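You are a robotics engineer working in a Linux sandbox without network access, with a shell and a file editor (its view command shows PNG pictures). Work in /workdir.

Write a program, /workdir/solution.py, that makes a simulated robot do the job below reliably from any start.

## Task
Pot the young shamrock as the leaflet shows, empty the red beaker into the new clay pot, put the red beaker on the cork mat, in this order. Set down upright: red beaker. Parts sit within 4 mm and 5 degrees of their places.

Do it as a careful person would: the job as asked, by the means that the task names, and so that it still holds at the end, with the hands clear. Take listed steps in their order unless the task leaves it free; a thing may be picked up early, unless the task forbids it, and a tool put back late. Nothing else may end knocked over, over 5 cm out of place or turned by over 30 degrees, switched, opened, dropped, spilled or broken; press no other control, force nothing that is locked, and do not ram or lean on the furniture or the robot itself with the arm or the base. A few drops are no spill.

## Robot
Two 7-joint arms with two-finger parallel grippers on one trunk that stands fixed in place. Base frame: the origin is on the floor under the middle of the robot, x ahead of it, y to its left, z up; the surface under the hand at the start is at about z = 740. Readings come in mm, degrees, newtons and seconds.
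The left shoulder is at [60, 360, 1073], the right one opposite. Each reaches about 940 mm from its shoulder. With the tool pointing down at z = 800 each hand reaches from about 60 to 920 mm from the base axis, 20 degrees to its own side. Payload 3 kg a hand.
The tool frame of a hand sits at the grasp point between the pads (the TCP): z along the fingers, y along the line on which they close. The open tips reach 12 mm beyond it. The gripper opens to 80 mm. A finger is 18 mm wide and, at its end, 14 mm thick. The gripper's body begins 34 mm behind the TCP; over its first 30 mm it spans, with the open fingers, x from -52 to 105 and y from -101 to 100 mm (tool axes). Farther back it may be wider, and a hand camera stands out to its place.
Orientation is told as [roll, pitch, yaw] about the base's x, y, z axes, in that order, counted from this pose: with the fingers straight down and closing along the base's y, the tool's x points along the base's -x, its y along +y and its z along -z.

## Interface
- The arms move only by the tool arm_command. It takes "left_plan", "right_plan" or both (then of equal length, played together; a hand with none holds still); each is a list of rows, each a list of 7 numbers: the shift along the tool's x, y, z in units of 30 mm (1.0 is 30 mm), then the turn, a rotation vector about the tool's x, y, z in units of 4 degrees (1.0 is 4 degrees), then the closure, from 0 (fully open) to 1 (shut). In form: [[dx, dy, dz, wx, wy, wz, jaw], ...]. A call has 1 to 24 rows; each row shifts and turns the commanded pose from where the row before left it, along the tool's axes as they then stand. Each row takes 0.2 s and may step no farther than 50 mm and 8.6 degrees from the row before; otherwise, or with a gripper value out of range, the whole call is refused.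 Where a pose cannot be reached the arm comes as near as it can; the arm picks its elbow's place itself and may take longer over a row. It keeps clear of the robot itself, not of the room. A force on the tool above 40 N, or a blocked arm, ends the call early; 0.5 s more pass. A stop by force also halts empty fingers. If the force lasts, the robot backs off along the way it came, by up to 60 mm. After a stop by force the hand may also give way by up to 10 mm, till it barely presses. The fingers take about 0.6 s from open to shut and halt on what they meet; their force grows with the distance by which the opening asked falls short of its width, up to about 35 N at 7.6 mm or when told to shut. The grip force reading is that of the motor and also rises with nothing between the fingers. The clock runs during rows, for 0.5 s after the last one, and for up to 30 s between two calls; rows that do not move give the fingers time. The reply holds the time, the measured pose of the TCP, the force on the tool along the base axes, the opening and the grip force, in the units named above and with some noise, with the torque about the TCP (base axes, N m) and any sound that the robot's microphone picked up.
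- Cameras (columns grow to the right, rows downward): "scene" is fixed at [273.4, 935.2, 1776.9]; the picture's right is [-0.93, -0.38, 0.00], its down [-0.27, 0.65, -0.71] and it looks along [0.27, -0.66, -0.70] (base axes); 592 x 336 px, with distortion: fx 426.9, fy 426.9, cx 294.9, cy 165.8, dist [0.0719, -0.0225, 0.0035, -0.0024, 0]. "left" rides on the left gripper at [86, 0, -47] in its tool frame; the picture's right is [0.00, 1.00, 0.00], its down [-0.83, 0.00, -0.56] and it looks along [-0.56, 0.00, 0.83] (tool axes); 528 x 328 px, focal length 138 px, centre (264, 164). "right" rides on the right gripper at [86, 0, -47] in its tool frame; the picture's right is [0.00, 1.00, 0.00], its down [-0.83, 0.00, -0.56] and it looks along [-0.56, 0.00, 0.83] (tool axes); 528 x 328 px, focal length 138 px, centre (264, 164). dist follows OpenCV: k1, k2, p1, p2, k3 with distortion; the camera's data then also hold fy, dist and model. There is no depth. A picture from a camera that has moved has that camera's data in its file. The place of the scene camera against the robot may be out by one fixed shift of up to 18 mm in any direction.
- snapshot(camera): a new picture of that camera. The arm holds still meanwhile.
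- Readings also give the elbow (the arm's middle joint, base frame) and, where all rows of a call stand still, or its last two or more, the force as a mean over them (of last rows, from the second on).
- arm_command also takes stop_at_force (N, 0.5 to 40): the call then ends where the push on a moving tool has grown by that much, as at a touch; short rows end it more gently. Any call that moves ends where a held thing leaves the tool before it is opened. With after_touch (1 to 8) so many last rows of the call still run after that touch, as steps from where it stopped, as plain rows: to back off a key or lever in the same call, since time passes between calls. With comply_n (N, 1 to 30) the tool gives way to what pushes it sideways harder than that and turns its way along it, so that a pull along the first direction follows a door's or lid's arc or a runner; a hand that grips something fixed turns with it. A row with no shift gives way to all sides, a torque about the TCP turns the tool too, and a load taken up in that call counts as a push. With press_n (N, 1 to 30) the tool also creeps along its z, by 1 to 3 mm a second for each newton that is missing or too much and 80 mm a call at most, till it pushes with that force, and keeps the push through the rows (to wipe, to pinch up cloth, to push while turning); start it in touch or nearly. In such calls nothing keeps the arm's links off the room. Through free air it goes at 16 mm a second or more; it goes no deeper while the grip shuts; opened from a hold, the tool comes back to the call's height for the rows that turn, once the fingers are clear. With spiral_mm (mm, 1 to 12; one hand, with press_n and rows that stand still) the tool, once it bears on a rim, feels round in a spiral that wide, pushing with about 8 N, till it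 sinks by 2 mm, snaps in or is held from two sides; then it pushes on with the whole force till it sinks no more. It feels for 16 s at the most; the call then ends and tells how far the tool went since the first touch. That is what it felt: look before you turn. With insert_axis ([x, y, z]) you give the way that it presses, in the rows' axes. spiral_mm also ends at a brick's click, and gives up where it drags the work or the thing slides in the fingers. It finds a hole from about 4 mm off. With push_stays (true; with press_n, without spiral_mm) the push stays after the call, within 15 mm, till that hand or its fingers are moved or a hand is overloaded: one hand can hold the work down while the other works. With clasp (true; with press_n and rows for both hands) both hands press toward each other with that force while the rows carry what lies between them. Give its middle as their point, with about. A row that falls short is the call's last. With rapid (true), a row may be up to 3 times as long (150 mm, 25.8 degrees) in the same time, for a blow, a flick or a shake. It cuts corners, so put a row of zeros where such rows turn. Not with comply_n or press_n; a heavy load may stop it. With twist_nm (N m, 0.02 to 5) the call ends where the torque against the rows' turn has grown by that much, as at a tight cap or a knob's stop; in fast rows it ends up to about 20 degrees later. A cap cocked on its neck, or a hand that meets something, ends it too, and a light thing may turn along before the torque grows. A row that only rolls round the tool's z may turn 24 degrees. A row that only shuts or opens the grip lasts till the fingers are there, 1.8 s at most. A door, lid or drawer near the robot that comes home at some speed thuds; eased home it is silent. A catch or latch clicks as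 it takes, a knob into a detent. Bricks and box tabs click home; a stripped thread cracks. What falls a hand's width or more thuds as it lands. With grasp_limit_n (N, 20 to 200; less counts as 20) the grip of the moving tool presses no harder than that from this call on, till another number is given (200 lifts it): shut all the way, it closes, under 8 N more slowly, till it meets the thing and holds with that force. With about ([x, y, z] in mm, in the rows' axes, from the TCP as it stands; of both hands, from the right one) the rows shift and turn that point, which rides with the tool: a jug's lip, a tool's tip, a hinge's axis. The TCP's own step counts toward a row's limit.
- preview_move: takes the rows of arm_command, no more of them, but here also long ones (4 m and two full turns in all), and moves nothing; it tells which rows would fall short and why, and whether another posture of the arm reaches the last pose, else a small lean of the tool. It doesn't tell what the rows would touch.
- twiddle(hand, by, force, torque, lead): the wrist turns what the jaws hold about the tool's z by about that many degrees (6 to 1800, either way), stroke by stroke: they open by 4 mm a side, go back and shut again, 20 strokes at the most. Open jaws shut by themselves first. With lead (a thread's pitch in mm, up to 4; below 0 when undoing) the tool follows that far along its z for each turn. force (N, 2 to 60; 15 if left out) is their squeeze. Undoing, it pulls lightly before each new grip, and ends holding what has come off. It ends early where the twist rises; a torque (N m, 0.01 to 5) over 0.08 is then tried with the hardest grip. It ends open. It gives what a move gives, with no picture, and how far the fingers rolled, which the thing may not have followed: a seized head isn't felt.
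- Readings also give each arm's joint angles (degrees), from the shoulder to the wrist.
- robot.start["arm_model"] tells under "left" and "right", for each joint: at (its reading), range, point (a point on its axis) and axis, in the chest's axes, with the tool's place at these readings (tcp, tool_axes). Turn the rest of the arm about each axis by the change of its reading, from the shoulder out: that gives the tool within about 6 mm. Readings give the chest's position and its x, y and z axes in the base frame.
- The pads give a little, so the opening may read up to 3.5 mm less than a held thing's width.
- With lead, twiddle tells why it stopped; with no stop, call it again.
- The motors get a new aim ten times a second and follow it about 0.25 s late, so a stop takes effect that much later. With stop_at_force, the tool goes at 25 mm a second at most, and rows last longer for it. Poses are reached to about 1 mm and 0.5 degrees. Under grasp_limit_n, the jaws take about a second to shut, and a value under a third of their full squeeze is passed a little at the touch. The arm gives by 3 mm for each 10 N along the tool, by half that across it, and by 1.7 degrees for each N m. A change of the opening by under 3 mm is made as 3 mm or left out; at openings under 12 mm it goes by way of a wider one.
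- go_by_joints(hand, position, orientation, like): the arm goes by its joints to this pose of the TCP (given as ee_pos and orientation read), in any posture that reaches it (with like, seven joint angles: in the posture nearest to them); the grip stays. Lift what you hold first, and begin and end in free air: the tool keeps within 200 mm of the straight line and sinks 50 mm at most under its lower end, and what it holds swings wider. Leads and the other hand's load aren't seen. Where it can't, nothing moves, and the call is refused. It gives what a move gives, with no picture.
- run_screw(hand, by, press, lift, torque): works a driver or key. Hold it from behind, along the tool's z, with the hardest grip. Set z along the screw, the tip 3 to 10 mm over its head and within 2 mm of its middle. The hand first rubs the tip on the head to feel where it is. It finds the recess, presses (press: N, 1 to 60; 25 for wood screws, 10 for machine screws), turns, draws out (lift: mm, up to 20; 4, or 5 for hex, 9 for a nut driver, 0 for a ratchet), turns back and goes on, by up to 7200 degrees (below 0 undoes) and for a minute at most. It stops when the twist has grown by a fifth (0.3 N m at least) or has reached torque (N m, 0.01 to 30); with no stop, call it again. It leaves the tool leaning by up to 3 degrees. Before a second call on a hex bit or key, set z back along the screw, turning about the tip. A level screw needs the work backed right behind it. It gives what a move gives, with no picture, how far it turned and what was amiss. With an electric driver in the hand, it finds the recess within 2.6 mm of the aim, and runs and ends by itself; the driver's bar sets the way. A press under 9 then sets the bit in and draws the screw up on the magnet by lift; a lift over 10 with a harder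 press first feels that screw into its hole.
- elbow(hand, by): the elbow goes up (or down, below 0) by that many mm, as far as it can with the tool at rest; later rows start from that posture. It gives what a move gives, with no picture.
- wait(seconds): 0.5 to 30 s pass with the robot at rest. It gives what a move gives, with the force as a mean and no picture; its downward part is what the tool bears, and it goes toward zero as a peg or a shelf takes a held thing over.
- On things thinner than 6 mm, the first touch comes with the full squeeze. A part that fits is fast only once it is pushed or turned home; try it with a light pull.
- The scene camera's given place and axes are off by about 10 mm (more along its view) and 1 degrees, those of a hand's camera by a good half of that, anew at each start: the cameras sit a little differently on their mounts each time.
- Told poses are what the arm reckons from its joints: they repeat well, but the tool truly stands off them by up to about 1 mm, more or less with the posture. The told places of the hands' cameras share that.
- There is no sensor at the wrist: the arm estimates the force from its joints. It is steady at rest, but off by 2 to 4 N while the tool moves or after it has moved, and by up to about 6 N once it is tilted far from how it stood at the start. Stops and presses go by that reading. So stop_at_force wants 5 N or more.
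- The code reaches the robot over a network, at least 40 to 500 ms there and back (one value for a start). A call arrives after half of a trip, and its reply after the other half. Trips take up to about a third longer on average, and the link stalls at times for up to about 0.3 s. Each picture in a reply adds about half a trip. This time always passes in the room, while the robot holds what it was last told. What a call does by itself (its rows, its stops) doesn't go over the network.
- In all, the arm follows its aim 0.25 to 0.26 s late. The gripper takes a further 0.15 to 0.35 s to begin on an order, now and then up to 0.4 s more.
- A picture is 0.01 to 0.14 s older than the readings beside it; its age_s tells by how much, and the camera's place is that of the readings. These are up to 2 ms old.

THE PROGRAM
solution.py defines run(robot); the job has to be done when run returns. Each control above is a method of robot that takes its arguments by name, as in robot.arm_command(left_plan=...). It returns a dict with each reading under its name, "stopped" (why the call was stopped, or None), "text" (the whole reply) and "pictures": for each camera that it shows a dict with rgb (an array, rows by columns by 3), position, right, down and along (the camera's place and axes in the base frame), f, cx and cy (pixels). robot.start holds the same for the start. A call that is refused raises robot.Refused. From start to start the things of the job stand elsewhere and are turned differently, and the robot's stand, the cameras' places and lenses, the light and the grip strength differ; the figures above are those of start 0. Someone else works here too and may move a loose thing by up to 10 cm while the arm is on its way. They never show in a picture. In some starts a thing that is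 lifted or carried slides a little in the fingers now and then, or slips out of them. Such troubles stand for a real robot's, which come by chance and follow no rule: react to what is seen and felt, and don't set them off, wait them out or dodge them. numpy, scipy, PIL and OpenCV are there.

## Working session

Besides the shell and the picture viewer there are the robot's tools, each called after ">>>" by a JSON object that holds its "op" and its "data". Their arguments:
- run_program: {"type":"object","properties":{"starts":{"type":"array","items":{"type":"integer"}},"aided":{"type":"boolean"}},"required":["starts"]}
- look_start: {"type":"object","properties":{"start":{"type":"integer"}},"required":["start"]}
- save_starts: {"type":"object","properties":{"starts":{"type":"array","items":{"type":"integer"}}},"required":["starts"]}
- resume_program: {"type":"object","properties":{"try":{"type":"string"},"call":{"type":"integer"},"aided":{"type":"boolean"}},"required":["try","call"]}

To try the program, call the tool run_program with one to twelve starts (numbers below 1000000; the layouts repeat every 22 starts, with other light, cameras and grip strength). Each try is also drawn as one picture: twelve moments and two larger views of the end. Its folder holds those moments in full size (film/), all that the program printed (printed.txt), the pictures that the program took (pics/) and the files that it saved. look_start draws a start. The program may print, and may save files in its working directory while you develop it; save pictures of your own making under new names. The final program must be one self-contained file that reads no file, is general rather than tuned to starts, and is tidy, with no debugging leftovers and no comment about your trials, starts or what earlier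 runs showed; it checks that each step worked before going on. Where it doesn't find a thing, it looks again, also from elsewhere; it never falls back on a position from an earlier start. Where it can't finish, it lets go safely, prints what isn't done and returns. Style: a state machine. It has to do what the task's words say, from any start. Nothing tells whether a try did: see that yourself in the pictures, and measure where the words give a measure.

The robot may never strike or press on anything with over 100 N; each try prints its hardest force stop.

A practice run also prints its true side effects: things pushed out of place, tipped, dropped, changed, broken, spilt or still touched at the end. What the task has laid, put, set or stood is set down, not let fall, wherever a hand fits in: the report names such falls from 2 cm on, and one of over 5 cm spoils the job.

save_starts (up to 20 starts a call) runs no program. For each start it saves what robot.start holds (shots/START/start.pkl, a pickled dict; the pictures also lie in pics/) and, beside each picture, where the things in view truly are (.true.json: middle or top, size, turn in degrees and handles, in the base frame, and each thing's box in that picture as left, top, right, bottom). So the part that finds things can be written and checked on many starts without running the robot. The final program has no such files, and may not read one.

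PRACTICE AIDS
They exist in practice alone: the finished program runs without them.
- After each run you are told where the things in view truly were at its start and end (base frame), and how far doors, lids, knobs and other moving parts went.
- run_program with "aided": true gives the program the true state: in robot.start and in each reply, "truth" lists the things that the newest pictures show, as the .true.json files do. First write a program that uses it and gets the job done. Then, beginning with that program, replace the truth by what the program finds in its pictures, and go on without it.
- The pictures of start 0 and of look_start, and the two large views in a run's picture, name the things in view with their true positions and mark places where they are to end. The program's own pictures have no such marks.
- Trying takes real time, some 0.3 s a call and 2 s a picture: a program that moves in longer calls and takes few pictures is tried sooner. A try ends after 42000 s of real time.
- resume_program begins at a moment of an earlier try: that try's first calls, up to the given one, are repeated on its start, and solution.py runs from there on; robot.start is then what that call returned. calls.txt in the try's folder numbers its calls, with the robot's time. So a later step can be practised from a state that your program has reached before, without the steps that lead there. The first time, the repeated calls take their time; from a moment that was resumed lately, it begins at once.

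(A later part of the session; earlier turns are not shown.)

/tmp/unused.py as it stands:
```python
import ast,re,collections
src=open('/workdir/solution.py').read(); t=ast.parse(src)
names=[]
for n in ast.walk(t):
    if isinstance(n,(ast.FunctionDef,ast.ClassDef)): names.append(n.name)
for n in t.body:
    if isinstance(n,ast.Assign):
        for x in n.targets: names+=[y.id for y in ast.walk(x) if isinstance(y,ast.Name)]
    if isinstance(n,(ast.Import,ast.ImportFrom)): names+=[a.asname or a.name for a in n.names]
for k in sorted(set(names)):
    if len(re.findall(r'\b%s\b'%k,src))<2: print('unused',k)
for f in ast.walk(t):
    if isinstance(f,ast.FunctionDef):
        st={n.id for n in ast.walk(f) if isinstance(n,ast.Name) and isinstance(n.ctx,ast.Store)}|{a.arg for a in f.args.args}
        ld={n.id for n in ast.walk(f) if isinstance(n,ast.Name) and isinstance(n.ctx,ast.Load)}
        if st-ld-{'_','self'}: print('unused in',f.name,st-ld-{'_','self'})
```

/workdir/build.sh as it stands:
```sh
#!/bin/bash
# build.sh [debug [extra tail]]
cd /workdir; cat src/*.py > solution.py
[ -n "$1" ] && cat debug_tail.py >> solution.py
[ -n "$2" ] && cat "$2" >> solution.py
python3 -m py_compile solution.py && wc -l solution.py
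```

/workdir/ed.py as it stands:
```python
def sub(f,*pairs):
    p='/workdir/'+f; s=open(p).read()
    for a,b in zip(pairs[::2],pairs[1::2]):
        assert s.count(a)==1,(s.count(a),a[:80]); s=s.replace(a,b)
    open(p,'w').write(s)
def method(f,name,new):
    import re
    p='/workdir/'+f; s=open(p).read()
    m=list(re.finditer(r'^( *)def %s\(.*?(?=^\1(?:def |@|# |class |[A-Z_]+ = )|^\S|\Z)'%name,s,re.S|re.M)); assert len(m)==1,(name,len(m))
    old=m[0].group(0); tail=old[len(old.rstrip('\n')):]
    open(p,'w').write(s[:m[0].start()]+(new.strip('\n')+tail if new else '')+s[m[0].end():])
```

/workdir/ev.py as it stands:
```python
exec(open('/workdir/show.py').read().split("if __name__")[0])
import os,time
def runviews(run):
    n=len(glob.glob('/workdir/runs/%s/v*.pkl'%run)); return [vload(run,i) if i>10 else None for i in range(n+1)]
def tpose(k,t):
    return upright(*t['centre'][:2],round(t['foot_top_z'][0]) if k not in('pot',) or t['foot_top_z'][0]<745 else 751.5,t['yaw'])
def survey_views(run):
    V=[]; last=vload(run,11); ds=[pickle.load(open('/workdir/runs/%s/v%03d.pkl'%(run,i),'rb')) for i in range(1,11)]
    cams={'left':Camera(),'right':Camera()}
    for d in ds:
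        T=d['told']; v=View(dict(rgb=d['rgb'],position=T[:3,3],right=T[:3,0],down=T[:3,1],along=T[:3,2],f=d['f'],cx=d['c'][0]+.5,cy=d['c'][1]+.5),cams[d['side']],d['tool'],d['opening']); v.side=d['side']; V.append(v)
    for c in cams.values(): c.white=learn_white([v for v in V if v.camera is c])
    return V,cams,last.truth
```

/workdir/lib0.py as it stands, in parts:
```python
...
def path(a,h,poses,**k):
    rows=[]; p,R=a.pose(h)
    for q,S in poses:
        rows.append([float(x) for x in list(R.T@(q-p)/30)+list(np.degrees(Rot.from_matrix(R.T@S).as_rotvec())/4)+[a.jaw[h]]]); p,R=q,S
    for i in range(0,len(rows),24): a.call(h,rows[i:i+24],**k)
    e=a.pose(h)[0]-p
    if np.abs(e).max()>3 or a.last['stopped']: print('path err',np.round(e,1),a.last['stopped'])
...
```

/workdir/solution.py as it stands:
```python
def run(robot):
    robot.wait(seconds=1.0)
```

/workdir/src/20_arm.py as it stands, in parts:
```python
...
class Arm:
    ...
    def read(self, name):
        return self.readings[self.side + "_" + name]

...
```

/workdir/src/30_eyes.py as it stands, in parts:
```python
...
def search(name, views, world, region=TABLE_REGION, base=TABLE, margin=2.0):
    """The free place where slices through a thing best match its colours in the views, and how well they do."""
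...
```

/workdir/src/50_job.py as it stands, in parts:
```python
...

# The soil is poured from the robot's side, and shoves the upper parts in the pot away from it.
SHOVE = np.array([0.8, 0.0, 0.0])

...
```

```bash
cd /workdir; ./build.sh; cmp solution.py tmp/clean_145.py && echo same; grep -n -i "coir\|END\|POURED" runs/144_start448/log.txt | cut -c1-220; echo; grep -n -i "coir\|END\|POURED" runs/143_start344/log.txt | cut -c1-220
```

```text
1826 solution.py
same
2: 58.0 #26 survey sauce(0.4,0.1,0.1) pote(-0.6,-0.4,-0.3) beake(-0.1,0.2,-0.1) stane(-0.6,-0.2,0.1 y-0) mate(-0.1,-0.3,-0.5 y0) shame(-0.0,0.5,0.0 y-1) bloce(-0.5,0.3,0.5) labee(-0.5,0.3,-0.3 y0) coire(0.2,-0.2,-1.0) dr
92:286.9 #167 choose == coir disc: shamrock right grip6 cost16 ASIDE [ 820. -240.  740.] (2s cpu)
103:316.8 #188 choose == coir disc: coir disc right grip10 cost14  (1s cpu)
104:329.2 #193 confirm v59 coir disc True s1.00/100 e(0.2,-0.1,-1.0) 
105:331.0 #195 confirm v60 coir disc True s1.00/113 e(-0.1,-0.1,-1.0) 
106:332.8 #197 confirm v61 coir disc True s0.93/131 e(-0.5,-0.6,-1.0) 
112:353.2 #209 REL coir g10 o53.3 t9 2.1 0.7 -1.0 > 3.8 -0.3 -24.0
115:362.8 #214 examine v64 coir disc True s0.89/90 e(-0.1,0.2,0.0) 
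116:362.8 #214 SEEN coir disc 2.1 seen (-1.3,-2.7) TRUEMISS (-0.5,-3.0) z771 tilt0 yaw -92
183:568.2 #327 POURED TRUEMISS (-0.5,-2.0) z784 tilt0 TRUEMISS (-1.5,-3.0) z771 tilt0 TRUEMISS (-0.6,-0.0) z752 tilt0
203:664.5 #369 POURED TRUEMISS (-0.5,-2.0) z784 tilt0 TRUEMISS (-1.4,-4.0) z771 tilt0 TRUEMISS (-0.6,-0.0) z752 tilt0
213:719.1 #400 END todo [] [] sauc (-0.5,-1.0) z746 tilt0 pot (-0.6,-0.0) z752 tilt0 drai (2.4,0.1) z759 tilt0 coir (-1.4,-4.0) z771 tilt0 sham (-0.5,-2.0) z784 tilt0 labe (1.1,-0.5) z747 tilt0 beak (0.7,-1.2) z746 tilt0

2: 64.5 #26 survey sauce(1.0,-0.1,0.1) pote(0.2,-0.5,-0.3) beake(0.1,0.4,-0.1) stane(0.2,-0.2,0.1 y0) mate(0.8,-0.2,-0.5 y0) shame(-0.7,0.7,0.0 y0) bloce(0.1,-0.0,0.5) labee(0.1,-0.0,-0.3 y1) coire(0.7,-0.0,-1.0) draie(0
54:219.0 #97 choose == coir disc: coir disc left grip9 cost9  (3s cpu)
55:236.1 #102 confirm v32 coir disc True s0.99/126 e(0.7,0.1,-1.0) 
56:238.7 #104 confirm v33 coir disc True s1.00/146 e(0.8,0.1,-1.0) 
57:241.2 #106 confirm v34 coir disc True s1.00/174 e(0.9,-0.1,-1.0) 
63:265.4 #117 REL coir g9 o53.6 t9 1.3 0.8 -1.0 > 0.4 1.2 -22.0
66:277.7 #122 examine v37 coir disc True s1.00/99 e(-0.6,-1.0,0.0) 
67:277.7 #122 SEEN coir disc 1.9 seen (0.6,2.1) TRUEMISS (0.9,2.0) z771 tilt0 yaw -84
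149:586.9 #275 POURED TRUEMISS (-0.2,1.1) z784 tilt0 TRUEMISS (1.9,1.9) z771 tilt0 TRUEMISS (0.8,1.0) z752 tilt0
169:677.0 #315 POURED TRUEMISS (0.8,1.0) z784 tilt0 TRUEMISS (2.0,2.9) z771 tilt0 TRUEMISS (0.8,1.0) z752 tilt0
195:810.4 #381 END todo [] [] sauc (-0.3,0.1) z746 tilt0 pot (0.8,1.0) z752 tilt0 drai (0.9,2.0) z759 tilt0 coir (2.0,2.9) z771 tilt0 sham (0.8,1.0) z784 tilt0 labe (-0.1,0.0) z747 tilt0 beak (-1.0,0.0) z746 tilt0
```

```bash
cd /workdir; cat /tmp/ps.py; python3 /tmp/ps.py 134 | tail -60; sed -n 285,306p src/50_job.py
```

```text
import re,glob,sys,numpy as np
R=[]
for f in sorted(glob.glob('runs/*/log.txt')):
    n=int(f.split('/')[1][:3])
    if n<int(sys.argv[1]): continue
    L=open(f).read().split('\n'); cur=None; k=0; yaw=0
    for l in L:
        m=re.search(r'SEEN .* yaw (-?\d+)$',l)
        if m: yaw=float(m[1])
        m=re.search(r'POUR \((\d+), (-?\d+), (\d+)\) az (-?\d+) plant-rel (\d+) e\((.*?)\) e\((.*?)\) TRUEMISS \((.*?),(.*?)\)',l)
        if m: cur=m
        m=re.search(r'POURED TRUEMISS \((.*?),(.*?)\)',l)
        if m and cur:
            k+=1; d=np.array([float(m[1])-float(cur[8]),float(m[2])-float(cur[9])]); a=np.radians(float(cur[4])-yaw); r=-np.array([np.cos(a),np.sin(a)])
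            R.append((np.linalg.norm(d),f.split('/')[1],k,cur[1],cur[2],cur[3],'az',cur[4],'away %.1f across %.1f'%(d@r,r[0]*d[1]-r[1]*d[0]),'end %.1f'%np.hypot(float(m[1]),float(m[2])),'beak',cur[7])); cur=None
print(len(R),np.percentile([r[0] for r in R],[50,75,90,95]).round(1))
for r in sorted(R)[::-1][:14]: print('%.1f'%r[0],*r[1:])
55 [0.  1.  1.1 1.4]
1.4 144_start382 1 60 -90 65 az 4 away 1.0 across -1.0 end 1.1 beak -0.3,-0.4,-0.3
1.4 143_start1013 1 270 -60 65 az -81 away 0.8 across -1.2 end 2.9 beak -0.4,0.5,-0.1
1.4 134_start350 2 270 60 30 az 70 away -1.3 across 0.6 end 1.5 beak -0.5,1.4,0.4
1.3 134_start371 2 200 -60 48 az -56 away -1.3 across -0.3 end 1.4 beak -0.7,0.4,-0.6
1.1 143_start1024 2 50 60 65 az 50 away 0.8 across 0.7 end 0.6 beak -0.6,-0.9,-0.1
1.1 143_start1024 1 280 -60 65 az -82 away 1.1 across -0.1 end 1.4 beak -0.2,-0.4,0.4
1.0 143_start426 2 350 -90 65 az -130 away -0.7 across 0.7 end 1.1 beak 0.5,0.4,-0.5
1.0 143_start344 2 200 -60 30 az -81 away -1.0 across 0.2 end 1.3 beak -0.9,-1.0,-0.8
1.0 143_start344 1 10 60 65 az 91 away 0.0 across 1.0 end 1.1 beak -0.3,-0.8,-0.3
1.0 134_start327 2 260 -60 48 az -57 away -0.5 across -0.9 end 1.4 beak -1.1,-0.6,-0.4
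1.0 134_start1013 1 260 -60 65 az -93 away 1.0 across 0.0 end 1.0 beak -1.4,1.5,-0.4
1.0 144_start470 2 300 -90 65 az -116 away 0.9 across 0.4 end 2.1 beak 0.1,-0.1,1.5
1.0 144_start470 1 60 -90 65 az 3 away 1.0 across -0.1 end 2.1 beak -0.6,-0.4,1.1
1.0 144_start426 1 60 -90 65 az 3 away -0.1 across -1.0 end 2.1 beak -0.4,0.2,-0.2
            if self.stumbles < 6:
                return self.carry if self.stumbles < 3 else self.divert
        self.let_go()
        self.doubted.add(self.name)
        return self.locate

    def review(self):
        """Make sure that the pour has left the shamrock in its place; with soil round it, it cannot be moved again."""
        if not (self.examine("shamrock", "stand")
                and apart(self.world["shamrock"], self.world["stand"] @ SEATS["shamrock"])[0] < TOLERANCE):
            self.flaws.append("shamrock: seems to be off its place after the pour")

    # What the states share: goals

    def seat(self):
        """The place of the thing of the present step; a part of the stack also keeps near to the one below it."""
        step = self.todo[0]
        if step not in SEATS:
            return shifted(self.world["mat"], UP * SHAPES["mat"].height)
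        seat = shifted(self.world["stand"] @ SEATS[step], -SHOVE * (step in ("coir disc", "shamrock")))
        below = seat if step in ("saucer", "label") else self.world[STEPS[STEPS.index(step) - 1]]
        return shifted(seat, place_of(below - seat) * (1, 1, 0) / 3)
```

```bash
cd /workdir; cat > /tmp/cs.py <<'E'
# coir / plant shove by the whole pour, in the base frame
import re,glob,sys,numpy as np
C=[];P=[];E=[];EP=[];S=[];SP=[]
for f in sorted(glob.glob('runs/*/log.txt')):
    n=int(f.split('/')[1][:3])
    if n<int(sys.argv[1]): continue
    t=open(f).read()
    c=re.findall(r'SEEN coir disc ([\d.]+) seen \((.*?),(.*?)\) TRUEMISS \((.*?),(.*?)\).* yaw (-?\d+)',t)
    p=re.findall(r'SEEN shamrock ([\d.]+) seen \((.*?),(.*?)\) TRUEMISS \((.*?),(.*?)\).* yaw (-?\d+)',t)
    e=re.search(r'END todo \[\].*coir \((.*?),(.*?)\).*sham \((.*?),(.*?)\)',t)
    if not(c and p and e): continue
    c=np.array(c[-1],float); p=np.array(p[-1],float); e=np.array(e.groups(),float); a=np.radians(c[5]); R=np.array([[np.cos(a),-np.sin(a)],[np.sin(a),np.cos(a)]])
    C.append(R@(e[:2]-c[3:5])); P.append(R@(e[2:]-p[3:5])); E.append(R@e[:2]); EP.append(R@e[2:]); S.append(R@(c[3:5]-c[1:3])); SP.append(R@(p[3:5]-p[1:3]))
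    if '-v' in sys.argv: print(f.split('/')[1],'coir before',(R@c[3:5]).round(1),'shove',C[-1].round(1),'plant before',(R@p[3:5]).round(1),'shove',P[-1].round(1))
for n,x in (('coir shove',C),('plant shove',P),('coir true-seen',S),('plant true-seen',SP),('coir end',E),('plant end',EP)):
    x=np.array(x); print(n,len(x),'mean',x.mean(0).round(2),'sd',x.std(0).round(2),'norm pct',np.percentile(np.linalg.norm(x,axis=1),[50,90,100]).round(1))
E
python3 /tmp/cs.py 134 -v; python3 /tmp/cs.py 108
```

```text
134_start1004 coir before [-1.9 -0.7] shove [ 1. -1.] plant before [-0.9  0.3] shove [0. 0.]
134_start1013 coir before [0.1 1. ] shove [0.  0.9] plant before [ 0.1 -0. ] shove [0. 1.]
134_start327 coir before [ 0.4 -0. ] shove [1.  0.1] plant before [-0.6  0. ] shove [2. 0.]
134_start350 coir before [ 0.1 -1.5] shove [1. 1.] plant before [-1.   0.5] shove [1. 1.]
134_start371 coir before [ 0.4 -0. ] shove [1.  0.1] plant before [0.4 1. ] shove [ 2. -1.]
134_start372 coir before [ 0.  -0.5] shove [1. 1.] plant before [0.  1.5] shove [0. 0.]
134_start373 coir before [ 1.  -1.3] shove [1. 0.] plant before [ 0.  -1.3] shove [0. 0.]
134_start374 coir before [-1.5 -1.3] shove [0. 0.] plant before [-0.4  0.7] shove [ 0.9 -0. ]
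134_start382 coir before [ 1.1 -1.4] shove [-1.1  1. ] plant before [-1.  -0.5] shove [0. 1.]
134_start426 coir before [-1.  -1.5] shove [-1.1  1. ] plant before [-1.  -0.5] shove [0. 0.]
136_start1024 coir before [-1.6  1.3] shove [1.  0.1] plant before [0.5 1.3] shove [1.  0.1]
143_start1004 coir before [-0.9 -0.7] shove [0. 0.] plant before [-0.9  0.3] shove [0. 0.]
143_start1013 coir before [ 1.1 -0. ] shove [0. 1.] plant before [1.1 1. ] shove [1. 1.]
143_start1024 coir before [-0.6 -1.7] shove [1.1 0. ] plant before [-0.6  0.2] shove [0. 0.]
143_start1028 coir before [-1.9  0.7] shove [ 1. -0.] plant before [-0.9  1.7] shove [0. 0.]
143_start1033 coir before [-1.  -0.3] shove [0. 0.] plant before [-1.  -0.3] shove [0. 0.]
143_start344 coir before [ 2.1 -0.7] shove [ 1. -1.] plant before [0.1 0.3] shove [ 1. -1.]
143_start372 coir before [0.1 0.5] shove [-0.1  1. ] plant before [ 0.  -0.5] shove [0. 0.]
143_start382 coir before [0.  0.6] shove [0. 0.] plant before [-1.  -1.5] shove [-1.  0.]
143_start426 coir before [ 1.  -0.4] shove [-1.  0.] plant before [-0.  -0.4] shove [-1.  -0.1]
144_start338 coir before [-1.  -1.5] shove [0. 0.] plant before [-1.  -1.5] shove [0. 0.]
144_start382 coir before [ 1.  -0.4] shove [0. 1.] plant before [ 0.1 -1.4] shove [-1.   1.9]
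144_start404 coir before [ 0.1 -1.4] shove [0. 0.] plant before [-1.  -0.5] shove [-1.  0.]
144_start426 coir before [-0.  -0.4] shove [0. 1.] plant before [-2.  -0.4] shove [0. 1.]
144_start448 coir before [-3.   0.6] shove [-1.   0.9] plant before [-2.   0.6] shove [0. 0.]
144_start470 coir before [-0.  -0.4] shove [-1.   0.9] plant before [-1.  -0.5] shove [-1.  1.]
coir shove 26 mean [0.19 0.35] sd [0.74 0.61] norm pct [1.  1.4 1.5]
plant shove 26 mean [0.16 0.23] sd [0.81 0.63] norm pct [1.  1.7 2.2]
coir true-seen 26 mean [-0.08 -0.14] sd [0.48 0.33] norm pct [0.6 0.9 1.1]
plant true-seen 26 mean [ 0.69 -0.05] sd [0.52 0.42] norm pct [0.8 1.1 2.1]
coir end 26 mean [-0.03 -0.1 ] sd [1.39 1.08] norm pct [1.4 2.2 4.2]
plant end 26 mean [-0.38  0.24] sd [1.25 0.92] norm pct [1.4 2.2 2.9]
coir shove 79 mean [0.28 0.14] sd [1.08 0.82] norm pct [1.  1.5 5.4]
plant shove 79 mean [0.68 0.28] sd [1.23 1.33] norm pct [1.  3.1 7.2]
coir true-seen 79 mean [ 0.04 -0.01] sd [0.45 0.41] norm pct [0.6 0.9 1.2]
plant true-seen 79 mean [0.6 0.1] sd [0.47 0.51] norm pct [0.7 1.3 2.1]
coir end 79 mean [0.03 0.2 ] sd [1.83 1.57] norm pct [ 1.7  3.  11.8]
plant end 79 mean [0.05 0.52] sd [1.64 1.31] norm pct [1.4 2.6 7.3]
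```

```bash
cd /workdir; python3 - <<'E'
import sys; sys.path.insert(0,'/workdir')
from ed import *
sub('src/50_job.py','''# The soil is poured from the robot's side, and shoves the upper parts in the pot away from it.
SHOVE = np.array([0.8, 0.0, 0.0])''','''# The soil is poured from the robot's side, and shoves the upper parts in the pot away from it by so much.
SHOVES = {"coir disc": 0.4, "shamrock": 0.8}''',
'''-SHOVE * (step in ("coir disc", "shamrock")))''','''(-SHOVES.get(step, 0.0), 0, 0))''')
E
grep -n SHOVE src/*.py debug_tail.py; ./build.sh; python3 /tmp/unused.py; awk 'length>120' solution.py; python3 -c "import ast;ast.parse(open('solution.py').read())"; rm -rf tmp/bak150; cp -r src tmp/bak150; cp solution.py tmp/bak150/; df -h /workdir | tail -1
```

```text
src/50_job.py:17:SHOVES = {"coir disc": 0.4, "shamrock": 0.8}
src/50_job.py:304:        seat = shifted(self.world["stand"] @ SEATS[step], (-SHOVES.get(step, 0.0), 0, 0))
1826 solution.py
unused in search {'score'}
/dev/vda        252G   12G   71G  14% /
```

>>> {"op": "run_program", "data": {"starts": [1040,1041,1042,1043,1044,1045]}}

```text
start 1040: the program ran to its end; ended at 684 s after 363 calls; force stops 0; side effects: none; picture: runs/150_start1040/film.png
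truly, at the start (base frame, mm): wooden pot stand middle [777.0, -128.0, 750.0], turned 170.0 degrees; yellow name label middle [590.0, -256.0, 769.0], turned -67.0 degrees; glazed saucer middle [579.0, 125.0, 753.0], turned 49.0 degrees; new clay pot middle [823.0, 127.0, 783.0], turned -66.0 degrees; drainage disc middle [587.0, -81.0, 746.0], turned -30.0 degrees; coir disc middle [802.0, 365.0, 747.0], turned -135.0 degrees; young shamrock middle [851.0, -303.0, 763.0], turned -164.0 degrees; red beaker middle [774.0, -474.0, 810.0], turned 117.0 degrees; cork mat top [608.0, -421.0, 745.0], turned -1.0 degrees; little label block middle [590.0, -256.0, 750.0], turned -67.0 degrees; cork mat middle [608.0, -421.0, 743.0], turned -1.0 degrees
truly, at the end (base frame, mm): wooden pot stand middle [776.0, -128.0, 750.0], turned -177.0 degrees; yellow name label middle [771.0, -40.0, 769.0], turned -176.0 degrees; glazed saucer middle [776.0, -144.0, 759.0], turned 29.0 degrees; new clay pot middle [776.0, -145.0, 795.0], turned -92.0 degrees; young shamrock middle [778.0, -143.0, 807.0], turned -142.0 degrees; red beaker middle [606.0, -422.0, 816.0], turned 104.0 degrees; cork mat top [608.0, -420.0, 745.0], turned -1.0 degrees; cork mat middle [608.0, -420.0, 743.0], turned -1.0 degrees
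truly, parts that move: fifth young leaf tuft turns from -45 (shut) to 60 (open) degrees: 0 at the start, -28.3 to 0 on the way, -0.5 at the end; fourth young leaf tuft turns from -45 (shut) to 60 (open) degrees: 0 at the start, 0 to 0 on the way, -0 at the end; first young leaf tuft turns from -45 (shut) to 60 (open) degrees: 0 at the start, -1.4 to 0 on the way, -0.6 at the end; third young leaf tuft turns from -45 (shut) to 60 (open) degrees: 0 at the start, 0 to 0 on the way, -0 at the end; second young leaf tuft turns from -45 (shut) to 60 (open) degrees: 0 at the start, -17.7 to 0 on the way, -0.6 at the end

start 1041: the program ran to its end; ended at 740 s after 348 calls; force stops 0; side effects: none; picture: runs/150_start1041/film.png
truly, at the start (base frame, mm): wooden pot stand middle [790.0, 17.0, 750.0], turned -84.0 degrees; yellow name label middle [616.0, -98.0, 769.0], turned -112.0 degrees; glazed saucer middle [758.0, 406.0, 753.0], turned 171.0 degrees; new clay pot middle [734.0, 223.0, 783.0], turned -177.0 degrees; drainage disc middle [604.0, 92.0, 746.0], turned 88.0 degrees; coir disc middle [615.0, 495.0, 747.0], turned -107.0 degrees; young shamrock middle [840.0, -154.0, 763.0], turned 45.0 degrees; red beaker middle [663.0, -397.0, 810.0], turned 152.0 degrees; cork mat top [589.0, -211.0, 745.0], turned 91.0 degrees
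truly, at the end (base frame, mm): wooden pot stand middle [763.0, 33.0, 750.0], turned -84.0 degrees; yellow name label middle [676.0, 23.0, 769.0], turned -84.0 degrees; glazed saucer middle [778.0, 34.0, 759.0], turned 147.0 degrees; new clay pot middle [779.0, 35.0, 795.0], turned 97.0 degrees; young shamrock middle [778.0, 35.0, 807.0], turned 53.0 degrees; red beaker middle [588.0, -211.0, 816.0], turned -177.0 degrees; cork mat top [589.0, -211.0, 745.0], turned 91.0 degrees
truly, parts that move: second young leaf tuft turns from -45 (shut) to 60 (open) degrees: 0 at the start, -21.6 to 0 on the way, -0.6 at the end; third young leaf tuft turns from -45 (shut) to 60 (open) degrees: 0 at the start, -0.7 to 0 on the way, -0.7 at the end; first young leaf tuft turns from -45 (shut) to 60 (open) degrees: 0 at the start, 0 to 0 on the way, -0 at the end; fifth young leaf tuft turns from -45 (shut) to 60 (open) degrees: 0 at the start, 0 to 0 on the way, 0 at the end; fourth young leaf tuft turns from -45 (shut) to 60 (open) degrees: 0 at the start, -11.3 to 0 on the way, -0.7 at the end

start 1042: the program ran to its end; ended at 612 s after 298 calls; force stops 0; side effects: none; picture: runs/150_start1042/film.png
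truly, at the start (base frame, mm): wooden pot stand middle [644.0, -73.0, 750.0], turned -92.0 degrees; yellow name label middle [609.0, -264.0, 769.0], turned -98.0 degrees; glazed saucer middle [855.0, 299.0, 753.0], turned -51.0 degrees; new clay pot middle [633.0, 181.0, 783.0], turned 176.0 degrees; drainage disc middle [805.0, 76.0, 746.0], turned 131.0 degrees; coir disc middle [857.0, -25.0, 747.0], turned -115.0 degrees; young shamrock middle [901.0, -130.0, 763.0], turned -116.0 degrees; red beaker middle [705.0, -257.0, 810.0], turned -72.0 degrees; cork mat top [732.0, -480.0, 745.0], turned -73.0 degrees; little label block middle [609.0, -264.0, 750.0], turned -98.0 degrees
truly, at the end (base frame, mm): wooden pot stand middle [644.0, -73.0, 750.0], turned -92.0 degrees; yellow name label middle [557.0, -70.0, 769.0], turned -92.0 degrees; glazed saucer middle [660.0, -75.0, 759.0], turned -111.0 degrees; new clay pot middle [660.0, -74.0, 795.0], turned 174.0 degrees; young shamrock middle [658.0, -75.0, 807.0], turned -55.0 degrees; red beaker middle [731.0, -481.0, 816.0], turned 141.0 degrees; cork mat top [732.0, -480.0, 745.0], turned -73.0 degrees
truly, parts that move: fourth young leaf tuft turns from -45 (shut) to 60 (open) degrees: 0 at the start, -25.9 to 0 on the way, -0.3 at the end; fifth young leaf tuft turns from -45 (shut) to 60 (open) degrees: 0 at the start, -28.6 to 0 on the way, -0.5 at the end; third young leaf tuft turns from -45 (shut) to 60 (open) degrees: 0 at the start, 0 to 1.9 on the way, 0.3 at the end; first young leaf tuft turns from -45 (shut) to 60 (open) degrees: 0 at the start, -20.9 to 0 on the way, -0.3 at the end; second young leaf tuft turns from -45 (shut) to 60 (open) degrees: 0 at the start, -17.9 to 0 on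 the way, -0.6 at the end

start 1043: the program ran to its end; ended at 546 s after 273 calls; force stops 0; side effects: none; picture: runs/150_start1043/film.png
truly, at the start (base frame, mm): wooden pot stand middle [608.0, 9.0, 750.0], turned -2.0 degrees; yellow name label middle [612.0, -154.0, 769.0], turned -101.0 degrees; glazed saucer middle [620.0, 215.0, 753.0], turned -87.0 degrees; new clay pot middle [828.0, 218.0, 783.0], turned -86.0 degrees; drainage disc middle [716.0, 345.0, 746.0], turned -166.0 degrees; coir disc middle [884.0, 352.0, 747.0], turned 17.0 degrees; young shamrock middle [746.0, 82.0, 763.0], turned -90.0 degrees; red beaker middle [750.0, -309.0, 810.0], turned -45.0 degrees; cork mat top [611.0, -377.0, 745.0], turned -118.0 degrees; fourth young leaf tuft middle [725.0, 98.0, 836.0], turned to 0.0 degrees (shut -45.0, open 60.0); fifth young leaf tuft middle [723.0, 67.0, 834.0], turned to 0.0 degrees (shut -45.0, open 60.0); third young leaf tuft middle [753.0, 107.0, 838.0], turned to 0.0 degrees (shut -45.0, open 60.0); second young leaf tuft middle [774.0, 82.0, 834.0], turned to 0.0 degrees (shut -45.0, open 60.0); first young leaf tuft middle [754.0, 54.0, 830.0], turned to 0.0 degrees (shut -45.0, open 60.0); little label block middle [612.0, -154.0, 750.0], turned -101.0 degrees
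truly, at the end (base frame, mm): wooden pot stand middle [608.0, 9.0, 750.0], turned -2.0 degrees; yellow name label middle [604.0, -78.0, 769.0], turned -3.0 degrees; glazed saucer middle [609.0, 26.0, 759.0], turned -91.0 degrees; new clay pot middle [608.0, 26.0, 795.0], turned -133.0 degrees; coir disc middle [607.0, 26.0, 777.0], turned -14.0 degrees; young shamrock middle [607.0, 25.0, 807.0], turned -41.0 degrees; red beaker middle [611.0, -376.0, 816.0], turned 166.0 degrees; cork mat top [611.0, -377.0, 745.0], turned -118.0 degrees; cork mat middle [611.0, -377.0, 743.0], turned -118.0 degrees
truly, parts that move: fourth young leaf tuft turns from -45 (shut) to 60 (open) degrees: 0 at the start, 0 to 0 on the way, -0 at the end; fifth young leaf tuft turns from -45 (shut) to 60 (open) degrees: 0 at the start, -28.6 to 0 on the way, -0.6 at the end; third young leaf tuft turns from -45 (shut) to 60 (open) degrees: 0 at the start, 0 to 0 on the way, 0 at the end; second young leaf tuft turns from -45 (shut) to 60 (open) degrees: 0 at the start, -17.9 to 0 on the way, -0.6 at the end; first young leaf tuft turns from -45 (shut) to 60 (open) degrees: 0 at the start, -1.9 to 0 on the way, -0.6 at the end

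start 1044: the program ran to its end; ended at 761 s after 376 calls; force stops 0; side effects: none; picture: runs/150_start1044/film.png
truly, at the start (base frame, mm): wooden pot stand middle [811.0, -81.0, 750.0], turned -161.0 degrees; yellow name label middle [648.0, -86.0, 769.0], turned -95.0 degrees; glazed saucer middle [614.0, 257.0, 753.0], turned -95.0 degrees; new clay pot middle [815.0, 276.0, 783.0], turned 168.0 degrees; drainage disc middle [599.0, 392.0, 746.0], turned 75.0 degrees; coir disc middle [842.0, 442.0, 747.0], turned 24.0 degrees; young shamrock middle [781.0, -320.0, 763.0], turned 138.0 degrees; red beaker middle [557.0, -79.0, 810.0], turned -76.0 degrees; cork mat top [616.0, -222.0, 745.0], turned -95.0 degrees; cork mat middle [616.0, -222.0, 743.0], turned -95.0 degrees; first young leaf tuft middle [755.0, -307.0, 830.0], turned to 0.0 degrees (shut -45.0, open 60.0); little label block middle [648.0, -86.0, 750.0], turned -95.0 degrees; second young leaf tuft middle [763.0, -341.0, 834.0], turned to 0.0 degrees (shut -45.0, open 60.0); fifth young leaf tuft middle [785.0, -293.0, 834.0], turned to 0.0 degrees (shut -45.0, open 60.0)
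truly, at the end (base frame, mm): wooden pot stand middle [811.0, -81.0, 750.0], turned -161.0 degrees; yellow name label middle [783.0, 2.0, 769.0], turned -161.0 degrees; glazed saucer middle [816.0, -97.0, 759.0], turned -154.0 degrees; new clay pot middle [816.0, -96.0, 795.0], turned 68.0 degrees; young shamrock middle [816.0, -95.0, 807.0], turned 150.0 degrees; red beaker middle [616.0, -223.0, 816.0], turned -96.0 degrees; cork mat top [616.0, -222.0, 745.0], turned -95.0 degrees
truly, parts that move: first young leaf tuft turns from -45 (shut) to 60 (open) degrees: 0 at the start, -3.8 to 0.7 on the way, -0.6 at the end; second young leaf tuft turns from -45 (shut) to 60 (open) degrees: 0 at the start, -20.4 to 0 on the way, -0.6 at the end; fifth young leaf tuft turns from -45 (shut) to 60 (open) degrees: 0 at the start, -35.3 to 0 on the way, -0.5 at the end; fourth young leaf tuft turns from -45 (shut) to 60 (open) degrees: 0 at the start, 0 to 0.1 on the way, 0 at the end; third young leaf tuft turns from -45 (shut) to 60 (open) degrees: 0 at the start, 0 to 0 on the way, 0 at the end

start 1045: the program ran to its end; ended at 727 s after 342 calls; force stops 0; side effects: none; picture: runs/150_start1045/film.png
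truly, at the start (base frame, mm): wooden pot stand middle [816.0, -64.0, 750.0], turned -80.0 degrees; yellow name label middle [618.0, -166.0, 769.0], turned -115.0 degrees; glazed saucer middle [624.0, 147.0, 753.0], turned -173.0 degrees; new clay pot middle [834.0, 158.0, 783.0], turned -66.0 degrees; drainage disc middle [648.0, 360.0, 746.0], turned -155.0 degrees; coir disc middle [553.0, 382.0, 747.0], turned 111.0 degrees; young shamrock middle [774.0, -291.0, 763.0], turned 130.0 degrees; red beaker middle [779.0, -395.0, 810.0], turned 159.0 degrees; cork mat top [638.0, -369.0, 745.0], turned -94.0 degrees; second young leaf tuft middle [753.0, -309.0, 834.0], turned to 0.0 degrees (shut -45.0, open 60.0); first young leaf tuft middle [750.0, -274.0, 830.0], turned to 0.0 degrees (shut -45.0, open 60.0); third young leaf tuft middle [784.0, -315.0, 838.0], turned to 0.0 degrees (shut -45.0, open 60.0); fifth young leaf tuft middle [782.0, -265.0, 834.0], turned to 0.0 degrees (shut -45.0, open 60.0); fourth young leaf tuft middle [801.0, -290.0, 836.0], turned to 0.0 degrees (shut -45.0, open 60.0)
truly, at the end (base frame, mm): wooden pot stand middle [787.0, -64.0, 750.0], turned -81.0 degrees; yellow name label middle [700.0, -77.0, 769.0], turned -81.0 degrees; glazed saucer middle [802.0, -60.0, 759.0], turned 180.0 degrees; new clay pot middle [802.0, -61.0, 795.0], turned -100.0 degrees; young shamrock middle [803.0, -60.0, 807.0], turned 157.0 degrees; red beaker middle [639.0, -369.0, 816.0], turned 139.0 degrees; cork mat top [638.0, -369.0, 745.0], turned -94.0 degrees; cork mat middle [638.0, -369.0, 743.0], turned -94.0 degrees
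truly, parts that move: second young leaf tuft turns from -45 (shut) to 60 (open) degrees: 0 at the start, -17.7 to 0 on the way, -0.6 at the end; first young leaf tuft turns from -45 (shut) to 60 (open) degrees: 0 at the start, -2.1 to 0 on the way, -0.6 at the end; third young leaf tuft turns from -45 (shut) to 60 (open) degrees: 0 at the start, 0 to 0 on the way, 0 at the end; fifth young leaf tuft turns from -45 (shut) to 60 (open) degrees: 0 at the start, -33.4 to 0 on the way, -0.5 at the end; fourth young leaf tuft turns from -45 (shut) to 60 (open) degrees: 0 at the start, 0 to 0 on the way, -0 at the end
```

```bash
cd /workdir; cat /tmp/ev.py; python3 /tmp/ev.py <<'E'
1040 776 -128 -177 771 -40 -176 776 -144 776 -145 778 -143 606 -422 608 -420
1041 763 33 -84 676 23 -84 778 34 779 35 778 35 588 -211 589 -211
1042 644 -73 -92 557 -70 -92 660 -75 660 -74 658 -75 731 -481 732 -480
1043 608 9 -2 604 -78 -3 609 26 608 26 607 25 611 -376 611 -377 607 26
1044 811 -81 -161 783 2 -161 816 -97 816 -96 816 -95 616 -223 616 -222
1045 787 -64 -81 700 -77 -81 802 -60 802 -61 803 -60 639 -369 638 -369
E
for r in runs/150_*; do echo $r $(wc -c < $r/printed.txt); cat $r/printed.txt; done
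```

```text
import sys,numpy as np
# per line: start sx sy yaw | label x y yaw | saucer | pot | plant | beaker | mat [| disc]
for l in sys.stdin:
    v=[float(x) for x in l.replace('|',' ').split()]
    if not v: continue
    s=np.array(v[1:3]); a=np.radians(v[3]); y=np.array([-np.sin(a),np.cos(a)]); seat=s+16*y; P=np.reshape(v[7:],(-1,2))
    d=lambda p,q:'%.1f'%np.linalg.norm(np.subtract(p,q))
    print(int(v[0]),'label',d(v[4:6],s-87.5*y),'%+d'%(v[6]-v[3]),'saucer',d(P[0],seat),'pot',d(P[1],seat),'plant',d(P[2],seat),'(to pot',d(P[2],P[1])+')','beaker',d(P[3],P[4]),*['disc '+d(p,seat) for p in P[5:]])
1040 label 0.7 +1 saucer 0.8 pot 1.3 plant 1.5 (to pot 2.8) beaker 2.8
1041 label 0.9 +0 saucer 1.1 pot 0.3 plant 1.0 (to pot 1.0) beaker 1.0
1042 label 0.4 +0 saucer 1.4 pot 0.4 plant 2.5 (to pot 2.2) beaker 1.4
1043 label 1.0 -1 saucer 1.1 pot 1.2 plant 1.6 (to pot 1.4) beaker 1.0 disc 1.9
1044 label 0.6 +0 saucer 0.9 pot 0.2 plant 1.1 (to pot 1.0) beaker 1.0
1045 label 0.9 +0 saucer 1.7 pot 0.9 plant 1.5 (to pot 1.4) beaker 1.0
runs/150_start1040 0
runs/150_start1041 0
runs/150_start1042 0
runs/150_start1043 0
runs/150_start1044 0
runs/150_start1045 0
```

>>> {"op": "run_program", "data": {"starts": [1046,1047,1048,1049,1050,1051]}}

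```text
start 1046: the program ran to its end; ended at 649 s after 328 calls; force stops 0; side effects: none; picture: runs/151_start1046/film.png
truly, at the start (base frame, mm): wooden pot stand middle [731.0, 28.0, 750.0], turned 70.0 degrees; yellow name label middle [681.0, -157.0, 769.0], turned -85.0 degrees; glazed saucer middle [685.0, 309.0, 753.0], turned -176.0 degrees; new clay pot middle [851.0, 290.0, 783.0], turned 89.0 degrees; drainage disc middle [594.0, 445.0, 746.0], turned -104.0 degrees; coir disc middle [731.0, 514.0, 747.0], turned -168.0 degrees; young shamrock middle [795.0, -197.0, 763.0], turned -58.0 degrees; red beaker middle [770.0, -323.0, 810.0], turned 75.0 degrees; cork mat top [619.0, -321.0, 745.0], turned 61.0 degrees; fourth young leaf tuft middle [768.0, -194.0, 836.0], turned to 0.0 degrees (shut -45.0, open 60.0); cork mat middle [619.0, -321.0, 743.0], turned 61.0 degrees; fifth young leaf tuft middle [784.0, -222.0, 834.0], turned to 0.0 degrees (shut -45.0, open 60.0); third young leaf tuft middle [788.0, -172.0, 838.0], turned to 0.0 degrees (shut -45.0, open 60.0); little label block middle [681.0, -157.0, 750.0], turned -85.0 degrees; first young leaf tuft middle [817.0, -216.0, 830.0], turned to 0.0 degrees (shut -45.0, open 60.0); second young leaf tuft middle [818.0, -182.0, 834.0], turned to 0.0 degrees (shut -45.0, open 60.0)
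truly, at the end (base frame, mm): wooden pot stand middle [688.0, 28.0, 750.0], turned 57.0 degrees; yellow name label middle [761.0, -18.0, 769.0], turned 57.0 degrees; glazed saucer middle [674.0, 37.0, 759.0], turned 151.0 degrees; new clay pot middle [674.0, 37.0, 795.0], turned 39.0 degrees; coir disc middle [675.0, 37.0, 777.0], turned 103.0 degrees; young shamrock middle [676.0, 38.0, 807.0], turned 1.0 degrees; red beaker middle [620.0, -320.0, 816.0], turned 31.0 degrees; cork mat top [619.0, -321.0, 745.0], turned 61.0 degrees
truly, parts that move: fourth young leaf tuft turns from -45 (shut) to 60 (open) degrees: 0 at the start, -10.6 to 0 on the way, -0.6 at the end; fifth young leaf tuft turns from -45 (shut) to 60 (open) degrees: 0 at the start, 0 to 0 on the way, 0 at the end; third young leaf tuft turns from -45 (shut) to 60 (open) degrees: 0 at the start, -0.8 to 0 on the way, -0.6 at the end; first young leaf tuft turns from -45 (shut) to 60 (open) degrees: 0 at the start, 0 to 0.7 on the way, 0.7 at the end; second young leaf tuft turns from -45 (shut) to 60 (open) degrees: 0 at the start, -22.3 to 0 on the way, -0.7 at the end

start 1047: the program ran to its end; ended at 704 s after 370 calls; force stops 0; side effects: none; picture: runs/151_start1047/film.png
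truly, at the start (base frame, mm): wooden pot stand middle [805.0, -172.0, 750.0], turned -81.0 degrees; yellow name label middle [606.0, -288.0, 769.0], turned -100.0 degrees; glazed saucer middle [623.0, 104.0, 753.0], turned -31.0 degrees; new clay pot middle [827.0, 35.0, 783.0], turned -6.0 degrees; drainage disc middle [653.0, 277.0, 746.0], turned 17.0 degrees; coir disc middle [869.0, 288.0, 747.0], turned 35.0 degrees; young shamrock middle [762.0, -368.0, 763.0], turned -156.0 degrees; red beaker middle [850.0, -505.0, 810.0], turned 160.0 degrees; cork mat top [710.0, -528.0, 745.0], turned -115.0 degrees
truly, at the end (base frame, mm): wooden pot stand middle [805.0, -172.0, 750.0], turned -81.0 degrees; yellow name label middle [719.0, -185.0, 769.0], turned -81.0 degrees; glazed saucer middle [820.0, -168.0, 759.0], turned -39.0 degrees; new clay pot middle [820.0, -168.0, 795.0], turned -29.0 degrees; young shamrock middle [820.0, -169.0, 807.0], turned -152.0 degrees; red beaker middle [710.0, -528.0, 816.0], turned 140.0 degrees; cork mat top [710.0, -528.0, 745.0], turned -115.0 degrees
truly, parts that move: first young leaf tuft turns from -45 (shut) to 60 (open) degrees: 0 at the start, -0.9 to 0 on the way, -0.6 at the end; fifth young leaf tuft turns from -45 (shut) to 60 (open) degrees: 0 at the start, -27.9 to 0 on the way, -0.5 at the end; fourth young leaf tuft turns from -45 (shut) to 60 (open) degrees: 0 at the start, -0.7 to 0 on the way, -0.7 at the end; third young leaf tuft turns from -45 (shut) to 60 (open) degrees: 0 at the start, 0 to 0 on the way, 0 at the end; second young leaf tuft turns from -45 (shut) to 60 (open) degrees: 0 at the start, -17.5 to 0 on the way, -0.6 at the end

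start 1048: the program ran to its end; ended at 750 s after 372 calls; force stops 0; side effects: none; picture: runs/151_start1048/film.png
truly, at the start (base frame, mm): wooden pot stand middle [766.0, -48.0, 750.0], turned -84.0 degrees; yellow name label middle [688.0, -228.0, 769.0], turned -119.0 degrees; glazed saucer middle [612.0, 168.0, 753.0], turned -167.0 degrees; new clay pot middle [809.0, 149.0, 783.0], turned -88.0 degrees; drainage disc middle [611.0, 332.0, 746.0], turned 127.0 degrees; coir disc middle [836.0, 313.0, 747.0], turned 22.0 degrees; young shamrock middle [822.0, -199.0, 763.0], turned 78.0 degrees; red beaker middle [800.0, -322.0, 810.0], turned 32.0 degrees; cork mat top [642.0, -393.0, 745.0], turned -178.0 degrees; second young leaf tuft middle [795.0, -194.0, 834.0], turned to 0.0 degrees (shut -45.0, open 60.0); third young leaf tuft middle [809.0, -222.0, 838.0], turned to 0.0 degrees (shut -45.0, open 60.0); little label block middle [688.0, -228.0, 750.0], turned -119.0 degrees; first young leaf tuft middle [820.0, -170.0, 830.0], turned to 0.0 degrees (shut -45.0, open 60.0); fourth young leaf tuft middle [839.0, -219.0, 836.0], turned to 0.0 degrees (shut -45.0, open 60.0)
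truly, at the end (base frame, mm): wooden pot stand middle [766.0, -48.0, 750.0], turned -84.0 degrees; yellow name label middle [679.0, -58.0, 769.0], turned -84.0 degrees; glazed saucer middle [781.0, -47.0, 759.0], turned 169.0 degrees; new clay pot middle [781.0, -47.0, 795.0], turned -102.0 degrees; young shamrock middle [780.0, -46.0, 807.0], turned 76.0 degrees; red beaker middle [642.0, -395.0, 816.0], turned 4.0 degrees; cork mat top [642.0, -393.0, 745.0], turned -178.0 degrees; cork mat middle [642.0, -393.0, 743.0], turned -178.0 degrees
truly, parts that move: second young leaf tuft turns from -45 (shut) to 60 (open) degrees: 0 at the start, -21.4 to 0 on the way, -0.6 at the end; third young leaf tuft turns from -45 (shut) to 60 (open) degrees: 0 at the start, 0 to 1 on the way, -0 at the end; first young leaf tuft turns from -45 (shut) to 60 (open) degrees: 0 at the start, -2.6 to 0 on the way, -0.7 at the end; fourth young leaf tuft turns from -45 (shut) to 60 (open) degrees: 0 at the start, -12.3 to 0 on the way, -0.3 at the end; fifth young leaf tuft turns from -45 (shut) to 60 (open) degrees: 0 at the start, -29.2 to 0 on the way, -0.5 at the end

start 1049: the program ran to its end; ended at 768 s after 382 calls; force stops 0; side effects: none; picture: runs/151_start1049/film.png
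truly, at the start (base frame, mm): wooden pot stand middle [812.0, -82.0, 750.0], turned -110.0 degrees; yellow name label middle [609.0, -144.0, 769.0], turned -70.0 degrees; glazed saucer middle [604.0, 166.0, 753.0], turned 111.0 degrees; new clay pot middle [829.0, 148.0, 783.0], turned -73.0 degrees; drainage disc middle [755.0, 321.0, 746.0], turned 152.0 degrees; coir disc middle [630.0, 384.0, 747.0], turned 109.0 degrees; young shamrock middle [803.0, -316.0, 763.0], turned 89.0 degrees; red beaker middle [762.0, -401.0, 810.0], turned 75.0 degrees; cork mat top [651.0, -374.0, 745.0], turned -86.0 degrees; little label block middle [609.0, -144.0, 750.0], turned -70.0 degrees
truly, at the end (base frame, mm): wooden pot stand middle [786.0, -97.0, 750.0], turned -110.0 degrees; yellow name label middle [704.0, -67.0, 769.0], turned -110.0 degrees; glazed saucer middle [802.0, -103.0, 759.0], turned 94.0 degrees; new clay pot middle [802.0, -103.0, 795.0], turned -106.0 degrees; young shamrock middle [802.0, -102.0, 807.0], turned 138.0 degrees; red beaker middle [651.0, -373.0, 816.0], turned 63.0 degrees; cork mat top [650.0, -374.0, 745.0], turned -86.0 degrees; cork mat middle [650.0, -374.0, 743.0], turned -86.0 degrees
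truly, parts that move: first young leaf tuft turns from -45 (shut) to 60 (open) degrees: 0 at the start, -5 to 0 on the way, -0.7 at the end; second young leaf tuft turns from -45 (shut) to 60 (open) degrees: 0 at the start, -18.5 to 0 on the way, -0.7 at the end; fifth young leaf tuft turns from -45 (shut) to 60 (open) degrees: 0 at the start, -28.5 to 0 on the way, -0.6 at the end; third young leaf tuft turns from -45 (shut) to 60 (open) degrees: 0 at the start, 0 to 0 on the way, 0 at the end; fourth young leaf tuft turns from -45 (shut) to 60 (open) degrees: 0 at the start, 0 to 0 on the way, 0 at the end

start 1050: the program ran to its end; ended at 896 s after 464 calls; force stops 0; side effects: none; picture: runs/151_start1050/film.png
truly, at the start (base frame, mm): wooden pot stand middle [788.0, -122.0, 750.0], turned -96.0 degrees; yellow name label middle [641.0, -301.0, 769.0], turned -118.0 degrees; glazed saucer middle [627.0, 153.0, 753.0], turned 59.0 degrees; new clay pot middle [835.0, 89.0, 783.0], turned -17.0 degrees; drainage disc middle [599.0, 313.0, 746.0], turned -96.0 degrees; coir disc middle [852.0, 261.0, 747.0], turned -57.0 degrees; young shamrock middle [611.0, -178.0, 763.0], turned -173.0 degrees; red beaker middle [862.0, -295.0, 810.0], turned -178.0 degrees; cork mat top [736.0, -460.0, 745.0], turned -151.0 degrees; second young leaf tuft middle [615.0, -205.0, 834.0], turned to 0.0 degrees (shut -45.0, open 60.0); third young leaf tuft middle [637.0, -182.0, 838.0], turned to 0.0 degrees (shut -45.0, open 60.0); first young leaf tuft middle [584.0, -189.0, 830.0], turned to 0.0 degrees (shut -45.0, open 60.0); fifth young leaf tuft middle [593.0, -157.0, 834.0], turned to 0.0 degrees (shut -45.0, open 60.0); fourth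 young leaf tuft middle [625.0, -155.0, 836.0], turned to 0.0 degrees (shut -45.0, open 60.0); little label block middle [641.0, -301.0, 750.0], turned -118.0 degrees
truly, at the end (base frame, mm): wooden pot stand middle [788.0, -122.0, 750.0], turned -96.0 degrees; yellow name label middle [701.0, -112.0, 769.0], turned -96.0 degrees; glazed saucer middle [804.0, -124.0, 759.0], turned 38.0 degrees; new clay pot middle [803.0, -123.0, 795.0], turned -24.0 degrees; coir disc middle [803.0, -123.0, 777.0], turned -48.0 degrees; young shamrock middle [804.0, -122.0, 807.0], turned -6.0 degrees; red beaker middle [737.0, -460.0, 816.0], turned -139.0 degrees; cork mat top [736.0, -460.0, 745.0], turned -151.0 degrees
truly, parts that move: second young leaf tuft turns from -45 (shut) to 60 (open) degrees: 0 at the start, -21.4 to 0 on the way, -0.7 at the end; third young leaf tuft turns from -45 (shut) to 60 (open) degrees: 0 at the start, -1.4 to 0.8 on the way, -0.6 at the end; first young leaf tuft turns from -45 (shut) to 60 (open) degrees: 0 at the start, -4.7 to 0.7 on the way, 0.5 at the end; fifth young leaf tuft turns from -45 (shut) to 60 (open) degrees: 0 at the start, -28 to 0 on the way, -0.1 at the end; fourth young leaf tuft turns from -45 (shut) to 60 (open) degrees: 0 at the start, -18.9 to 0.2 on the way, -0.6 at the end

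start 1051: the program ran to its end; ended at 744 s after 398 calls; force stops 1, the hardest at 58 N; side effects: none; picture: runs/151_start1051/film.png
truly, at the start (base frame, mm): wooden pot stand middle [769.0, -23.0, 750.0], turned -91.0 degrees; yellow name label middle [627.0, -185.0, 769.0], turned -111.0 degrees; glazed saucer middle [648.0, 228.0, 753.0], turned -1.0 degrees; new clay pot middle [867.0, 312.0, 783.0], turned 82.0 degrees; drainage disc middle [642.0, 467.0, 746.0], turned -122.0 degrees; coir disc middle [774.0, 154.0, 747.0], turned -65.0 degrees; young shamrock middle [823.0, -156.0, 763.0], turned -2.0 degrees; red beaker middle [572.0, -20.0, 810.0], turned -14.0 degrees; cork mat top [729.0, -318.0, 745.0], turned 124.0 degrees; third young leaf tuft middle [799.0, -148.0, 838.0], turned to 0.0 degrees (shut -45.0, open 60.0); fourth young leaf tuft middle [807.0, -177.0, 836.0], turned to 0.0 degrees (shut -45.0, open 60.0); second young leaf tuft middle [824.0, -128.0, 834.0], turned to 0.0 degrees (shut -45.0, open 60.0); fifth young leaf tuft middle [838.0, -179.0, 834.0], turned to 0.0 degrees (shut -45.0, open 60.0); first young leaf tuft middle [852.0, -149.0, 830.0], turned to 0.0 degrees (shut -45.0, open 60.0); little label block middle [627.0, -185.0, 750.0], turned -111.0 degrees; cork mat middle [729.0, -318.0, 743.0], turned 124.0 degrees
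truly, at the end (base frame, mm): wooden pot stand middle [769.0, -23.0, 750.0], turned -91.0 degrees; yellow name label middle [682.0, -21.0, 769.0], turned -91.0 degrees; glazed saucer middle [784.0, -23.0, 759.0], turned -16.0 degrees; new clay pot middle [785.0, -24.0, 795.0], turned 66.0 degrees; young shamrock middle [785.0, -22.0, 807.0], turned -2.0 degrees; red beaker middle [730.0, -316.0, 816.0], turned -24.0 degrees; cork mat top [729.0, -318.0, 745.0], turned 124.0 degrees
truly, parts that move: third young leaf tuft turns from -45 (shut) to 60 (open) degrees: 0 at the start, 0 to 1.2 on the way, 0.7 at the end; fourth young leaf tuft turns from -45 (shut) to 60 (open) degrees: 0 at the start, -12.5 to 0 on the way, -0.6 at the end; second young leaf tuft turns from -45 (shut) to 60 (open) degrees: 0 at the start, -21.3 to 0 on the way, -0.6 at the end; fifth young leaf tuft turns from -45 (shut) to 60 (open) degrees: 0 at the start, 0 to 0 on the way, 0 at the end; first young leaf tuft turns from -45 (shut) to 60 (open) degrees: 0 at the start, 0 to 0 on the way, -0 at the end
```

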